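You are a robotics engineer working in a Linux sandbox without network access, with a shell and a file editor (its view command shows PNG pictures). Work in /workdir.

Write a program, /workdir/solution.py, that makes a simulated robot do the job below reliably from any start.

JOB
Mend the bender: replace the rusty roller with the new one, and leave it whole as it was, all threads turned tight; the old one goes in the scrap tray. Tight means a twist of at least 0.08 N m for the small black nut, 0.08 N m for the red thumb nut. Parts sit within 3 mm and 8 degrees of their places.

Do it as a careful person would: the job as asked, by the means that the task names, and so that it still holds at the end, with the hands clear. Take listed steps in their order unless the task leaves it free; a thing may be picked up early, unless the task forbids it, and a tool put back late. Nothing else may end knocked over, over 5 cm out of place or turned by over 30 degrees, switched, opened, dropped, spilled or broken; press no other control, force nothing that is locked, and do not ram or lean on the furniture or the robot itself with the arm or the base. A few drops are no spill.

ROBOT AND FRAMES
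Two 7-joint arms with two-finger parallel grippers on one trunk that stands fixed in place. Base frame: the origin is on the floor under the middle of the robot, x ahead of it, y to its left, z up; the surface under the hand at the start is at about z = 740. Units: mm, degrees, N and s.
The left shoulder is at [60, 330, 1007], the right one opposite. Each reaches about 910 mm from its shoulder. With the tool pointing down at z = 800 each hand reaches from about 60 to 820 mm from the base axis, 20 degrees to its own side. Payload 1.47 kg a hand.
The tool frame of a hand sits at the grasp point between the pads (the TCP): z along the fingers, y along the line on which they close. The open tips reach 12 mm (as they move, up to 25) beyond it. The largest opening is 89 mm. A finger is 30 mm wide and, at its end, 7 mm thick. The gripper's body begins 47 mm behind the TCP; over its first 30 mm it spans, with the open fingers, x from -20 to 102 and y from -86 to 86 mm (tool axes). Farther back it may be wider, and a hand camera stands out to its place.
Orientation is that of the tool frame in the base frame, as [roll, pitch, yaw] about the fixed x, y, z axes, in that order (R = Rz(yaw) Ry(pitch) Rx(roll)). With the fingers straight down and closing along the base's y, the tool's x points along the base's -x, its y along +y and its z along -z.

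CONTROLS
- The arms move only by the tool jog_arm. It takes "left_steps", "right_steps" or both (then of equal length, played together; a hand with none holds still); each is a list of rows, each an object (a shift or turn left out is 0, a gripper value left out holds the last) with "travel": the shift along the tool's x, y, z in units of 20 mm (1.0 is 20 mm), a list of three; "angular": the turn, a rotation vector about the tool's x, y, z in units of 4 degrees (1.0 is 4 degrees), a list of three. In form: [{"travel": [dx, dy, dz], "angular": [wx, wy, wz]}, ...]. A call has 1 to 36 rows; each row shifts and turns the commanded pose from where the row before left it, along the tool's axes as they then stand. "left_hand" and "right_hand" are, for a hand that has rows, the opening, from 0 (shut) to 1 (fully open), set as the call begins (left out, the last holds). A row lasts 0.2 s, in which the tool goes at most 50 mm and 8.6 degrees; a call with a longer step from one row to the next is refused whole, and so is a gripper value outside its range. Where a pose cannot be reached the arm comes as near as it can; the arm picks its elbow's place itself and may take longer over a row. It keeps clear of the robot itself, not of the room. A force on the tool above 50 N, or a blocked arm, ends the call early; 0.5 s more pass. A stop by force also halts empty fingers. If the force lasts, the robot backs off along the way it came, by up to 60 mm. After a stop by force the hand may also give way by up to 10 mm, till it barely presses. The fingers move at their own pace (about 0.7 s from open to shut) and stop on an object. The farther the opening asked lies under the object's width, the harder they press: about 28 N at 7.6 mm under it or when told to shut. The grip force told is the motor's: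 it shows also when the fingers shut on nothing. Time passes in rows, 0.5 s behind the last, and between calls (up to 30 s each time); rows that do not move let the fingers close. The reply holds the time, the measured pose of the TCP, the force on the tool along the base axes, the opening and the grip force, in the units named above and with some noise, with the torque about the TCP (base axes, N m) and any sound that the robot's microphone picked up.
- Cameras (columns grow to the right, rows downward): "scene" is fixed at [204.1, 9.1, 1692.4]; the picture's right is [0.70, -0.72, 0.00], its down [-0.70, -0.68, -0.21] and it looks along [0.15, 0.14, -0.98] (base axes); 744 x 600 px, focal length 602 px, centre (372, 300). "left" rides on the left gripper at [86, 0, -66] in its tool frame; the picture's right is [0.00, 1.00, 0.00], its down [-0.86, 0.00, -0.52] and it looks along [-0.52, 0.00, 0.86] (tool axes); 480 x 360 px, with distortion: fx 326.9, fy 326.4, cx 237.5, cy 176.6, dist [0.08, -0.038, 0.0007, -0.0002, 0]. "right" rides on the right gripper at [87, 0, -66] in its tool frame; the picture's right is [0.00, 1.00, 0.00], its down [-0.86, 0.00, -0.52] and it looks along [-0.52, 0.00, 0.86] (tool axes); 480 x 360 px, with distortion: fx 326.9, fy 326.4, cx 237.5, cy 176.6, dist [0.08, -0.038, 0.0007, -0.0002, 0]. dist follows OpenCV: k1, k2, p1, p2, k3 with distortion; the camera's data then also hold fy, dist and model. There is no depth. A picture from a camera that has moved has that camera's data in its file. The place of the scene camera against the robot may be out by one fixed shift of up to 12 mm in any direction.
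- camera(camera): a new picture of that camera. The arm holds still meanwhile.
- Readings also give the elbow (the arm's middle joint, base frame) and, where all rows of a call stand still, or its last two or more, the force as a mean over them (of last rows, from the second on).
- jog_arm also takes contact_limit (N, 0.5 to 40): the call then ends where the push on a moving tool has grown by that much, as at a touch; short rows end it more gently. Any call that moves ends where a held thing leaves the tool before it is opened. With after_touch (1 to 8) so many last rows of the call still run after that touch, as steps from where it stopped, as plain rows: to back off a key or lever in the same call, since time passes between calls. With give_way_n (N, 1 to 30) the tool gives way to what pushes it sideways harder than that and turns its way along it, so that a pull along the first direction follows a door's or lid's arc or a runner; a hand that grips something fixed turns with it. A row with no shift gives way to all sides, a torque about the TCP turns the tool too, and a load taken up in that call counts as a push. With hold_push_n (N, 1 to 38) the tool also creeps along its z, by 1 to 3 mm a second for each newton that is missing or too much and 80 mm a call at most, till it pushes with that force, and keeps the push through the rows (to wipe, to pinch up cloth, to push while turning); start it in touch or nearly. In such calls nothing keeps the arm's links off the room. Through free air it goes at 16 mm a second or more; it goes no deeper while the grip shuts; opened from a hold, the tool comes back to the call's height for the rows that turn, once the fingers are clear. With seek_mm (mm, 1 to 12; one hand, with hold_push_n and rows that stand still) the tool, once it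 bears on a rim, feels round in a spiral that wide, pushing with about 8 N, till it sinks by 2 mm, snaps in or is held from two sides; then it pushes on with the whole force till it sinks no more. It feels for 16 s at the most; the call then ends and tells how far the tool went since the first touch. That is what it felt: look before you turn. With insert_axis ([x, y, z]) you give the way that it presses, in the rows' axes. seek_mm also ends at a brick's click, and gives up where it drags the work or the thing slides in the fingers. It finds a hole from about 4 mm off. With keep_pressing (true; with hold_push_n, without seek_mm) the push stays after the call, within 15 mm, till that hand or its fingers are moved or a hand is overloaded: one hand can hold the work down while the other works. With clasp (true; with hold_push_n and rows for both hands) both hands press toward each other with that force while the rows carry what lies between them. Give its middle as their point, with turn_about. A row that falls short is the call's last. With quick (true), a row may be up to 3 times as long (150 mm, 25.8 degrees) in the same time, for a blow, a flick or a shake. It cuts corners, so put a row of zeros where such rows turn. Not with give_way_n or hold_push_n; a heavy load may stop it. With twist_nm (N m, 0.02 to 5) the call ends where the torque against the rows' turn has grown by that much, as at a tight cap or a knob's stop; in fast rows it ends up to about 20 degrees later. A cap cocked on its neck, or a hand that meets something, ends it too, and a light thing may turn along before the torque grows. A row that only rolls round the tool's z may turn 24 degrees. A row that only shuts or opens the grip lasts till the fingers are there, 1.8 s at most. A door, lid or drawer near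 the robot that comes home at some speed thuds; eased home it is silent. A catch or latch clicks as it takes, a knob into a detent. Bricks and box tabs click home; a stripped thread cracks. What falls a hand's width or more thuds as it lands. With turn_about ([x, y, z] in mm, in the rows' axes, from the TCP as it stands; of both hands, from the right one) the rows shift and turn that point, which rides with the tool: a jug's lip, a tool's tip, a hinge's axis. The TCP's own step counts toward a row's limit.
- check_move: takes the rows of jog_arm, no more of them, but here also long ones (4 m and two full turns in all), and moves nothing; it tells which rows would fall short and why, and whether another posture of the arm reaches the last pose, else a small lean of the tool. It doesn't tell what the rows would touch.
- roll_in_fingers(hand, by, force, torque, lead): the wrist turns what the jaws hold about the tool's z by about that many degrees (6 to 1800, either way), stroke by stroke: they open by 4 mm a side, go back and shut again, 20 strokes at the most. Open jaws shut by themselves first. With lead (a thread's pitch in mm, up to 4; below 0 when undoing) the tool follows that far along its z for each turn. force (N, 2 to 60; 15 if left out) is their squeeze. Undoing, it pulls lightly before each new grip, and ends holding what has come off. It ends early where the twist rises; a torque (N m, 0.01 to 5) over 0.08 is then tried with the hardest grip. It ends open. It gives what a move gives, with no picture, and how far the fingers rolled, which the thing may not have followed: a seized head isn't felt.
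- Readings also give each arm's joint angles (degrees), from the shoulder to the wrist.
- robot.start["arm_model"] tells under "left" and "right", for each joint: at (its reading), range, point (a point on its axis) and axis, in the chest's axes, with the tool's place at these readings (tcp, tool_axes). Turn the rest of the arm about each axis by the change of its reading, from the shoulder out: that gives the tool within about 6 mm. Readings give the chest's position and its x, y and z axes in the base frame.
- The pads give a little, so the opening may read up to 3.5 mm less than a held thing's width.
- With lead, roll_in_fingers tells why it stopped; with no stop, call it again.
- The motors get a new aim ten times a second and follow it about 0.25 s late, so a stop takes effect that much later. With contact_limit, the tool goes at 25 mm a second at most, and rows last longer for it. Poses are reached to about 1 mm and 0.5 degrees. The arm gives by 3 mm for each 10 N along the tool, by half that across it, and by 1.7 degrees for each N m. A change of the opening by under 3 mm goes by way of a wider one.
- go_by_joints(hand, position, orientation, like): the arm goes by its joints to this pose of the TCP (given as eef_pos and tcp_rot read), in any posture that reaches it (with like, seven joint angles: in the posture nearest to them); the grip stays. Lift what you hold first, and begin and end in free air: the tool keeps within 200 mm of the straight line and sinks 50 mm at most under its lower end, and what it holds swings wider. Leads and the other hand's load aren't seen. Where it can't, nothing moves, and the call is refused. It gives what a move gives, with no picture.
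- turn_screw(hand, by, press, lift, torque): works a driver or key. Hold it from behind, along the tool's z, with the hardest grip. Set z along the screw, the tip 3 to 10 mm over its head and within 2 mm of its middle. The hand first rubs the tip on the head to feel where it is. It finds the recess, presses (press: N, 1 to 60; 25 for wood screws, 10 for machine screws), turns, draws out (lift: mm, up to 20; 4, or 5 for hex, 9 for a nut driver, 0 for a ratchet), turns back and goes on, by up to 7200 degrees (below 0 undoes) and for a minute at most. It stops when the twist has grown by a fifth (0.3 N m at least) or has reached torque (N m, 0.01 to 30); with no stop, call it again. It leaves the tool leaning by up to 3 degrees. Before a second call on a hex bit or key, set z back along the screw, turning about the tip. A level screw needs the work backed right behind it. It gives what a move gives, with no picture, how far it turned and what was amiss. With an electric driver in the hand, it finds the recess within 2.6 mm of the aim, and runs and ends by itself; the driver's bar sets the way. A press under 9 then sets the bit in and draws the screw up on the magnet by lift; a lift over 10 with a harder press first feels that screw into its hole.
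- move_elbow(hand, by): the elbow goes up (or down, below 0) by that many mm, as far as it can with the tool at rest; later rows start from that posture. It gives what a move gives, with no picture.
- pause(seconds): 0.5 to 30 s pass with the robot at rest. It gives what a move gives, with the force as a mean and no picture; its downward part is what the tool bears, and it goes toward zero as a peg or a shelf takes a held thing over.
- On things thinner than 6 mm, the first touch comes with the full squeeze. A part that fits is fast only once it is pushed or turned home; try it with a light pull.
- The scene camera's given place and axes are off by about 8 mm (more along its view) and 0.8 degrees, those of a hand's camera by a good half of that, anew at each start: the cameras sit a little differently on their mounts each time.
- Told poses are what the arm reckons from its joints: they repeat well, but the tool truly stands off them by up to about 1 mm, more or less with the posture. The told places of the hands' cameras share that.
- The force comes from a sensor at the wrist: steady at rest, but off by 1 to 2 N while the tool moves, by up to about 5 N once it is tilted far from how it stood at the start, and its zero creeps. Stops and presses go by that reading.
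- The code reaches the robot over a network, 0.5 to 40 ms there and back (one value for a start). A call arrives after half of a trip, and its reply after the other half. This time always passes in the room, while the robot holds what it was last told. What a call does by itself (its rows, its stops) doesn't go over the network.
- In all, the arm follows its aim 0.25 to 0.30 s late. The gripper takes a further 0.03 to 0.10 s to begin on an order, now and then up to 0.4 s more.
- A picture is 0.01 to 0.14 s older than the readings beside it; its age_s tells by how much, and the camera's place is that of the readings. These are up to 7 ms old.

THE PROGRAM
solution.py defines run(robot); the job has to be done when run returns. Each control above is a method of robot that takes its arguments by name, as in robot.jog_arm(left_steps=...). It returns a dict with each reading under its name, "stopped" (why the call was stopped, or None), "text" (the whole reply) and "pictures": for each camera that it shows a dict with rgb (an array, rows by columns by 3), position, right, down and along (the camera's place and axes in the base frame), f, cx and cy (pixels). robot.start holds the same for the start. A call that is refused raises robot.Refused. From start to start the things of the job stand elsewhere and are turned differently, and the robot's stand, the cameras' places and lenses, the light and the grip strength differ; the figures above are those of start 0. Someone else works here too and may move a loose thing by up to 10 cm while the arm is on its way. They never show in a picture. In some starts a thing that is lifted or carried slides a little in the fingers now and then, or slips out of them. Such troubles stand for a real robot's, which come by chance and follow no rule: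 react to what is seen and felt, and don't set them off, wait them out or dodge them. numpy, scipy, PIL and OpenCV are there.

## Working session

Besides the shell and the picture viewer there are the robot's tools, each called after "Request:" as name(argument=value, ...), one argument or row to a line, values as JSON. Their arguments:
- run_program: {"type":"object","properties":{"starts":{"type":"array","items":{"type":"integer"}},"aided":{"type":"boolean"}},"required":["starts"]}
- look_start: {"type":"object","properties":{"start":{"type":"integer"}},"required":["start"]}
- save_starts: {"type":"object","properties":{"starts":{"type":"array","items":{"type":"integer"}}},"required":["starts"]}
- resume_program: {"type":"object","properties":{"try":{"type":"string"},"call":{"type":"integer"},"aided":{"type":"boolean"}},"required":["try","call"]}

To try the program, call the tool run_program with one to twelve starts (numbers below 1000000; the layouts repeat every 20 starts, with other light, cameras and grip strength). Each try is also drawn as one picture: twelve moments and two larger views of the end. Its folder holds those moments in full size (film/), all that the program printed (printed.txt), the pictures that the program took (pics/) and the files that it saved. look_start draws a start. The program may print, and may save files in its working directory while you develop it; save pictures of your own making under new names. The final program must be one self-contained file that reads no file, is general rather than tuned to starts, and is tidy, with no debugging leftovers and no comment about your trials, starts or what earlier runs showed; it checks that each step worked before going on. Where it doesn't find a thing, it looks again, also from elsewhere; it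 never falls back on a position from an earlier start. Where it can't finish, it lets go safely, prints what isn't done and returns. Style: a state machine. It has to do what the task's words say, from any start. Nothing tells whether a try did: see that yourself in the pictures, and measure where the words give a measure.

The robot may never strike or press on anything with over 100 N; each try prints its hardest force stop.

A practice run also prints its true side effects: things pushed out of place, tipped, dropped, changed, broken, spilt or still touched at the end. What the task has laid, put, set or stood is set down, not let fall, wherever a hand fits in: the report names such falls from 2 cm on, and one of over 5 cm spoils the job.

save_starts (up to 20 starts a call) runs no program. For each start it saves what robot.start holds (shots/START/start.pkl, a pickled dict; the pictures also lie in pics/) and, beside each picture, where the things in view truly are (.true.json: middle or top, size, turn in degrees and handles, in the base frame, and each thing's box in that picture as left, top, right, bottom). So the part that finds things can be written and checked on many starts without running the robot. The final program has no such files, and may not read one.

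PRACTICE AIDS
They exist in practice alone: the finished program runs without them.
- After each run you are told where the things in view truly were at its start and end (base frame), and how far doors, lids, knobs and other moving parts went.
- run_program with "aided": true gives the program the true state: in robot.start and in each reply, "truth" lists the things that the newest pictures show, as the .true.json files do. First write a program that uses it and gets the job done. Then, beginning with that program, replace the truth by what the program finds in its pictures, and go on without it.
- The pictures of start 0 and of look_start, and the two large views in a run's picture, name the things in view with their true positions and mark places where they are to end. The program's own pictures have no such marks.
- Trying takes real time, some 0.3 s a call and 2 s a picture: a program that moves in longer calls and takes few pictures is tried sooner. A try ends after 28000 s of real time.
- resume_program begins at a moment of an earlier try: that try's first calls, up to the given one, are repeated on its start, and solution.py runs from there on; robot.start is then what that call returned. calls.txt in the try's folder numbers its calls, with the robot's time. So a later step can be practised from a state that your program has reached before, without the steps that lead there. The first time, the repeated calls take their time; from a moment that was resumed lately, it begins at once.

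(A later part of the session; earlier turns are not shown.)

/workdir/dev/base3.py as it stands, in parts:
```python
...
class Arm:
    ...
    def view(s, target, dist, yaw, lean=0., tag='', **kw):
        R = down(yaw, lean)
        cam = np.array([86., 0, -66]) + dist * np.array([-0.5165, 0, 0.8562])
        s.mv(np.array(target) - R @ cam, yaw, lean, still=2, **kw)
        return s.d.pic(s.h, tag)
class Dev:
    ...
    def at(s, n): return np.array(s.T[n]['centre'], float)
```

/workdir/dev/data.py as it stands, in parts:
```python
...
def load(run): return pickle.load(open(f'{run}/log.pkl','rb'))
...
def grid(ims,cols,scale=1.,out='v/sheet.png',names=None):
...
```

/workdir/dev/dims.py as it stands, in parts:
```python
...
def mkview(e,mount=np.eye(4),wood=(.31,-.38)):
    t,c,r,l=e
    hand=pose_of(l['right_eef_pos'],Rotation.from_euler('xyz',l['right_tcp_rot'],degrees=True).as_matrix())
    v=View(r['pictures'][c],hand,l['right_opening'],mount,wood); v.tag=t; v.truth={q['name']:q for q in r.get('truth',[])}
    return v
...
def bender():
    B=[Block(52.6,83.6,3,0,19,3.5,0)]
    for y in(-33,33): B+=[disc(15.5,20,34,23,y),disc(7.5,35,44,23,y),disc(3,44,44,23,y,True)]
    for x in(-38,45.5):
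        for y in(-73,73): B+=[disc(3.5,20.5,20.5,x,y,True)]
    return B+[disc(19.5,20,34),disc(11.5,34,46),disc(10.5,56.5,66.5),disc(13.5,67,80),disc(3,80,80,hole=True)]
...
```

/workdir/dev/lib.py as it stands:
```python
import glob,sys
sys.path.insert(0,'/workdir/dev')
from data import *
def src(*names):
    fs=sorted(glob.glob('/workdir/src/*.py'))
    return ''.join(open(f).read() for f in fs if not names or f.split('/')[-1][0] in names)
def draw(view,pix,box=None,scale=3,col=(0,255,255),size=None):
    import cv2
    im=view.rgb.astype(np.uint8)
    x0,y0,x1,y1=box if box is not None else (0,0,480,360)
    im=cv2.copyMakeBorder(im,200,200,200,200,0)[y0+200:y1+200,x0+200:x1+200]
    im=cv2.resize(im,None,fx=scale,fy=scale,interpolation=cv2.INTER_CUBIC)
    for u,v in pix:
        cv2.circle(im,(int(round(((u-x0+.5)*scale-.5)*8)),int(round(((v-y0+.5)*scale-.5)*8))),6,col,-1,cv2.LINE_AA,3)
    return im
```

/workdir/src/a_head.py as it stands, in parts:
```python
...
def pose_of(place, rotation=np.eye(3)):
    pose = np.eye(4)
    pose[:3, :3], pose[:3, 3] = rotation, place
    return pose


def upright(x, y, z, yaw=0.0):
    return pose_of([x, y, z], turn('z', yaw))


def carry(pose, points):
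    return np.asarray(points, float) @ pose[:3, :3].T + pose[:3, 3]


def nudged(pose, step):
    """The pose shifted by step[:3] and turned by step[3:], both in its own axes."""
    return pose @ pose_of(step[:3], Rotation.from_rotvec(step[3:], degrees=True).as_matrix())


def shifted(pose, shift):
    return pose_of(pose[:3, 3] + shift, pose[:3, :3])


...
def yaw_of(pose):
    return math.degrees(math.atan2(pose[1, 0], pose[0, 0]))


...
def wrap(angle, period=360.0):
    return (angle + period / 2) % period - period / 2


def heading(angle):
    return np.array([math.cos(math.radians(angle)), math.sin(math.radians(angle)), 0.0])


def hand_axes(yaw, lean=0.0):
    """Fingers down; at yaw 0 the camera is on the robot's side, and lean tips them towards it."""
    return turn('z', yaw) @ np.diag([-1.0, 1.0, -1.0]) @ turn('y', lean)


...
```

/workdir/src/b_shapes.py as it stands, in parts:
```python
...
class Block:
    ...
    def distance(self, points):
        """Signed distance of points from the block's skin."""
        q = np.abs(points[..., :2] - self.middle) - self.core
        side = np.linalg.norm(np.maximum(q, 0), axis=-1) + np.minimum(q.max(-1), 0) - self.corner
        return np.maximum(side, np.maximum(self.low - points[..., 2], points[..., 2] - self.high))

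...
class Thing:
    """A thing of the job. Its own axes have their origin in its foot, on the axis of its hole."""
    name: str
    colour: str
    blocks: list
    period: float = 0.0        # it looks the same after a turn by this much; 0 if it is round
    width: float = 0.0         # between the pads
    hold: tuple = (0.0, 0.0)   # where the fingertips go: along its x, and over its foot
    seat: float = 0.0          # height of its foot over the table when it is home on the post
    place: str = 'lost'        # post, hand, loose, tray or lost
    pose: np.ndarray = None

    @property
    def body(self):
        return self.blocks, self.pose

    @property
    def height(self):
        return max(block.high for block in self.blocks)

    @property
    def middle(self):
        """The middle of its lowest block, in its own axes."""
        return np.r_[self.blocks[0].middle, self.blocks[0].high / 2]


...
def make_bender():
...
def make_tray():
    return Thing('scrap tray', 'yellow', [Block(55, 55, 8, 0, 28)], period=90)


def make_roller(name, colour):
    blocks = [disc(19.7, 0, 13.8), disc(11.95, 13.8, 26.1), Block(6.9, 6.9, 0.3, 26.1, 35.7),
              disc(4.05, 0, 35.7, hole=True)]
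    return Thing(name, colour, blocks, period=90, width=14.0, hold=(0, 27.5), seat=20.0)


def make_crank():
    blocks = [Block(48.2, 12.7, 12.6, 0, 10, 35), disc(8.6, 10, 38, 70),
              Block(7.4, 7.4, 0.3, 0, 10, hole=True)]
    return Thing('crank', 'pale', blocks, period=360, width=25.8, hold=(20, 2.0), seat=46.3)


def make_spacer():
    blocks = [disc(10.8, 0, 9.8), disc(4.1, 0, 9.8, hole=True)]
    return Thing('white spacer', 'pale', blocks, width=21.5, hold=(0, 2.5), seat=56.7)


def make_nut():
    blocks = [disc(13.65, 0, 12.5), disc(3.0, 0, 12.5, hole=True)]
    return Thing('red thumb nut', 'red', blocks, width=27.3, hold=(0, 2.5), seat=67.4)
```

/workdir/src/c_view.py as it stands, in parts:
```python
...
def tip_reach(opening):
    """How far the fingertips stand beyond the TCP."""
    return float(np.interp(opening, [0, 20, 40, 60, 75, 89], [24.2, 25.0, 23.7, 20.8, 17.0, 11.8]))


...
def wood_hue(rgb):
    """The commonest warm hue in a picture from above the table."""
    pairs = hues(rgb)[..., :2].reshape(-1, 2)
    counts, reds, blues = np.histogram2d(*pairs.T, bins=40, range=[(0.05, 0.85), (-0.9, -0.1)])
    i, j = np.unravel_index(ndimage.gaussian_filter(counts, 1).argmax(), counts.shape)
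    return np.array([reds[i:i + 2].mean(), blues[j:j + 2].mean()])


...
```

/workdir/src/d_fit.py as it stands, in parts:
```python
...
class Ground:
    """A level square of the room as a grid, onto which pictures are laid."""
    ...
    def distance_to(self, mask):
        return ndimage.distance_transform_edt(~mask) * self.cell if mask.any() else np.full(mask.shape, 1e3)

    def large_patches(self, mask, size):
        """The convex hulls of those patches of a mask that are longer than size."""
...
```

```bash
cd /workdir && cat > src/e_hand.py <<'E'


# ---------------------------------------------------------------- moving

FULL_OPENING = 88.8
ROW_TURN = 7.5
WRIST_MIDDLE, WRIST_RANGE = -162.0, 148.0
CAMERA_PLACE, CAMERA_WAY = np.array([86.0, 0.0, -66.0]), np.array([-0.5165, 0.0, 0.8562])
CAMERA_DOWN = 31.0


class Setback(Exception):
    """A step did not work; the job goes on from what is then seen and felt."""


def stance_of(pose, yaw_near):
    """A hand's pose as x, y, z, a yaw near the given one, and its swing away from straight down."""
    down = pose[:3, 2]
    axis = np.cross([0, 0, -1], down)
    swing = axis * math.atan2(np.linalg.norm(axis), -down[2]) / max(np.linalg.norm(axis), 1e-9)
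    level = Rotation.from_rotvec(-swing).as_matrix() @ pose[:3, :3]
    yaw = yaw_near + wrap(yaw_of(level) + 180 - yaw_near)
    return np.r_[pose[:3, 3], yaw, np.degrees(level.T @ swing)[:2]]


def pose_at(stance):
    return nudged(pose_of(stance[:3], hand_axes(stance[3])), [0, 0, 0, *stance[4:], 0])


def between(start, end, shift, angle):
    """Poses from one stance to another, at most shift and angle apart, the first left out."""
    count = max(np.linalg.norm((end - start)[:3]) / shift, np.linalg.norm((end - start)[3:]) / angle)
    return [pose_at(stance) for stance in np.linspace(start, end, max(1, math.ceil(count)) + 1)[1:]]


def rows_along(poses):
    steps = [np.linalg.inv(before) @ after for before, after in zip(poses, poses[1:])]
    return [{'travel': (step[:3, 3] / 20).tolist(),
             'angular': (Rotation.from_matrix(step[:3, :3]).as_rotvec(degrees=True) / 4).tolist()}
            for step in steps]


def camera_aimed_at(point, distance, yaw, lean=0.0):
    axes = hand_axes(yaw, lean)
    return pose_of(point - axes @ (CAMERA_PLACE + distance * CAMERA_WAY), axes)


def hand_skin(opening):
    """Points on the fingers and on the gripper's body, in the tool's axes."""
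    tip, points = tip_reach(opening), []
    for half, inner, outer, back in [(15, 0, 7, 0), (15, 0, 8, 8), (16, 1, 14, 18), (16, 2, 16, 36),
                                     (20, 4, 32, 62)]:
        points += [(x, side * (opening / 2 + y), tip - back)
                   for x in np.linspace(-half, half, 7) for y in (inner, outer) for side in (-1, 1)]
    half = max(opening / 2 + 42, 55)
    points += [(x, y, -47) for x in np.linspace(-20, 102, 7) for y in np.linspace(-half, half, 7)]
    points += [(*(60 * heading(angle)[:2]), -110) for angle in range(0, 360, 30)]
    return np.array(points)


class Hand:
    """One arm with its gripper. It keeps the last readings and the pose it was last sent to."""

    def __init__(self, robot, side):
        self.robot, self.side = robot, side
        self.reply = robot.start
        self.model = robot.start['arm_model'][side]
        self.shoulder = np.add(robot.start['chest position'], self.model['point'][0])
        self.aim = self.pose

    def read(self, name):
        return self.reply[f'{self.side}_{name}']

    @property
    def pose(self):
        return pose_of(self.read('eef_pos'), Rotation.from_euler('xyz', self.read('tcp_rot'), degrees=True).as_matrix())

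    @property
    def opening(self):
        return self.read('opening')

    @property
    def stance(self):
        return stance_of(self.aim, self.bearing(self.aim[:3, 3]) + WRIST_MIDDLE - self.read('joint angles')[6])

    def bearing(self, point):
        return math.degrees(math.atan2(point[1] - self.shoulder[1], point[0] - self.shoulder[0]))

    def stance_for(self, pose):
        return stance_of(pose, self.bearing(pose[:3, 3]) + WRIST_MIDDLE)

    def wrist_allows(self, pose):
        return abs(self.stance_for(pose)[3] - self.bearing(pose[:3, 3]) - WRIST_MIDDLE) < WRIST_RANGE

    def reaches(self, pose, spare=12.0):
        """Whether the arm gets to a pose, with some reach to spare."""
        farther = shifted(pose, spare * heading(self.bearing(pose[:3, 3])))
        rows = rows_along([self.aim, *between(self.stance, self.stance_for(farther), 150, 40)])
        return self.wrist_allows(pose) and 'short' not in self.robot.check_move(**{f'{self.side}_steps': rows})['text']

    def holds(self, part):
        return self.read('finger_force') > 5 and -3.5 < self.opening - part.width < 2.5

    def use(self, control, **arguments):
        """Call one of the controls that move the arm by themselves. Returns why it stopped, or ''."""
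        self.reply = getattr(self.robot, control)(hand=self.side, **arguments)
        self.aim = self.pose
        return self.reply['stopped'] or ''

    def jog(self, rows, opening=None, **options):
        if opening is not None:
            options[f'{self.side}_hand'] = min(opening / FULL_OPENING, 1.0)
        self.reply = self.robot.jog_arm(**{f'{self.side}_steps': rows}, **options)
        return self.reply['stopped'] or ''

    def grip(self, opening):
        self.jog([{}], opening)

    def move(self, goal, shift=40.0, angle=ROW_TURN, rest=0, **options):
        """Go straight to a pose or a stance, in rows of that size. Returns why it stopped short, or ''."""
        end = self.stance_for(goal) if goal.ndim == 2 else goal
        poses = between(self.stance, end, shift, angle)
        rows = rows_along([self.aim, *poses]) + [{}] * rest
        for first in range(0, len(rows), 36):
            stopped = self.jog(rows[first:first + 36], **options)
            if stopped:
                self.aim = self.pose
                return stopped
        miss = self.pose[:3, 3] - end[:3]
        if {'give_way_n', 'hold_push_n'} & set(options):
            self.aim = self.pose
        elif np.linalg.norm(miss) > 4 or np.abs(self.pose - poses[-1])[:3, :3].max() > 0.06:
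            self.aim = self.pose
            return 'the arm fell short'
        else:
            self.aim = shifted(poses[-1], 0.3 * miss)
        return ''

    def go(self, goal, **options):
        """A move that is meant to meet nothing."""
        stopped = self.move(goal, **options)
        if stopped:
            raise Setback(stopped.split(';')[0])

    def pose_with(self, joints):
        """The pose of the tool at these joint angles."""
        pose = pose_of(self.reply['chest position'], np.transpose(self.reply['chest axes']))
        for axis, point, angle in zip(self.model['axis'], self.model['point'], joints - self.model['at']):
            rotation = Rotation.from_rotvec(np.multiply(axis, angle), degrees=True).as_matrix()
            pose = pose @ pose_of(point - rotation @ point, rotation)
        return pose @ pose_of(self.model['tcp'], np.transpose(self.model['tool_axes']))

    def go_by_joints(self, joints):
        pose = self.pose_with(joints)
        self.use('go_by_joints', position=pose[:3, 3].tolist(), like=joints.tolist(),
                 orientation=Rotation.from_matrix(pose[:3, :3]).as_euler('xyz', degrees=True).tolist())
E
cat > src/f_bench.py <<'E'


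# ---------------------------------------------------------------- the bench

TABLE_LEVEL = 740.0
LEAFLET_RISE = 2.76
LEAFLET_HEIGHT = 265.0


class Bench:
    """What is known of the table and of the things on it."""

    def __init__(self):
        self.level = TABLE_LEVEL
        self.bender, self.tray = make_bender(), make_tray()
        self.rusty, self.new = make_roller('rusty roller', 'rust'), make_roller('new roller', 'pale')
        self.crank, self.spacer, self.nut = make_crank(), make_spacer(), make_nut()
        self.things = [self.bender, self.tray, self.rusty, self.new, self.crank, self.spacer, self.nut]
        self.goal = [self.new, self.crank, self.spacer, self.nut]
        self.stack = []
        self.crank_yaw = 0.0
        self.ground = Ground((500, 0), 640, 4.0)
        self.bare = np.zeros(self.ground.points.shape[:2], bool)
        self.to_leaflet = np.full(self.bare.shape, 1e3)

    @property
    def post(self):
        return self.bender.pose[:3, 3]

    def on_post(self, part, yaw, height=None):
        return upright(*self.post[:2], self.level + (part.seat if height is None else height), yaw)

    def bodies(self, *but):
        return [thing.body for thing in self.things if thing.place != 'lost' and thing not in but]

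    def chart(self, views):
        """Note where the views show bare wood, and where the leaflet stands."""
        bare, pale = (np.max([self.ground.lay(view, self.level, view.masks[colour]) for view in views], 0) > 0.5
                      for colour in ('bare', 'pale'))
        self.bare = ndimage.binary_opening(ndimage.binary_closing(bare & ~pale | bare))
        leaflet = self.ground.large_patches(ndimage.binary_closing(pale & ~self.bare, iterations=2), 200)
        self.to_leaflet = np.where(leaflet, -np.cumsum(leaflet, 0) * self.ground.cell,
                                   self.ground.distance_to(leaflet))

    def clearance(self, points, *but):
        """How near points come to the leaflet and to the known things."""
        height = points[..., 2] - self.level
        nearest = np.maximum(self.ground.at(self.to_leaflet, points) + height / LEAFLET_RISE,
                             height - LEAFLET_HEIGHT).min()
        for blocks, pose in self.bodies(*but):
            local = carry(np.linalg.inv(pose), points)
            nearest = min(nearest, *(block.distance(local).min() for block in blocks if not block.hole))
        return nearest

    def free_places(self, part):
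        """Poses on bare wood where a part can wait, near the bender and away from the table's edge first."""
        room = self.ground.distance_to(~self.bare)
        inland = self.ground.distance_to(~self.ground.large_patches(self.bare, 300))
        away = np.linalg.norm(self.ground.points - self.post[:2], axis=2)
        cost = away - np.minimum(room, 60) + 1.5 * np.maximum(120 - inland, 0)
        cost[(room < 36) | (away > 300)] = np.inf
        cells = sorted(zip(*np.nonzero(np.isfinite(cost[::3, ::3]))), key=lambda cell: cost[::3, ::3][cell])
        for cell in cells:
            for yaw in self.crank_yaw + np.array([0, 45, -45, 90]):
                pose = upright(*self.ground.points[::3, ::3][cell], self.level, yaw) @ upright(-part.hold[0], 0, 0)
                if self.ground.at(room, carry(pose, part.skin)).min() > 15:
                    yield pose
E
python3 - <<'E'
import re
s=open('/workdir/src/b_shapes.py').read()
s=s.replace('''    @property
    def middle(self):
        """The middle of its lowest''','''    @property
    def skin(self):
        """Points on its rims, in its own axes."""
        return np.vstack([np.c_[block.outline[::3], np.full(len(block.outline[::3]), z)]
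                          for block in self.blocks if not block.hole for z in (block.low, block.high)])

    @property
    def middle(self):
        """The middle of its lowest''')
s=s.replace("hold=(0, 27.5)","hold=(0, 28.0)")
open('/workdir/src/b_shapes.py','w').write(s)
E
cat > dev/t6.py <<'E'
exec(open('dev/dims.py').read()); exec(src('e','f'))
M=pickle.load(open('dev/m014.pkl','rb')); ims=[]
for run,(m,pb) in M.items():
    E=[e for e in load(run) if e[1]=='right']; wood=wood_hue(E[0][2]['pictures']['right']['rgb'])
    V=[mkview(e,m,wood) for e in E[:2]]
    b=Bench(); b.bender.pose=pb; b.bender.place='loose'; b.crank_yaw=-90; b.chart(V)
    im=np.zeros(b.bare.shape+(3,),np.uint8); im[b.bare]=(160,110,60); im[b.to_leaflet<0]+=np.uint8([0,60,180])
    for t in (b.nut,b.spacer,b.crank):
        for p in b.free_places(t):
            if b.clearance(carry(p,t.skin))>25: break
        t.pose=p; t.place='loose'
        ij=np.round((carry(p,t.skin)[:,:2]-b.ground.points[0,0])/4).astype(int); im[ij[:,0],ij[:,1]]=255
    ims.append(im[60:260][::-1,::-1][:,30:-30])
grid(ims,5,1.4,names=[r[-7:] for r in M])
E
python3 dev/t6.py
```

```text
(no output)
```

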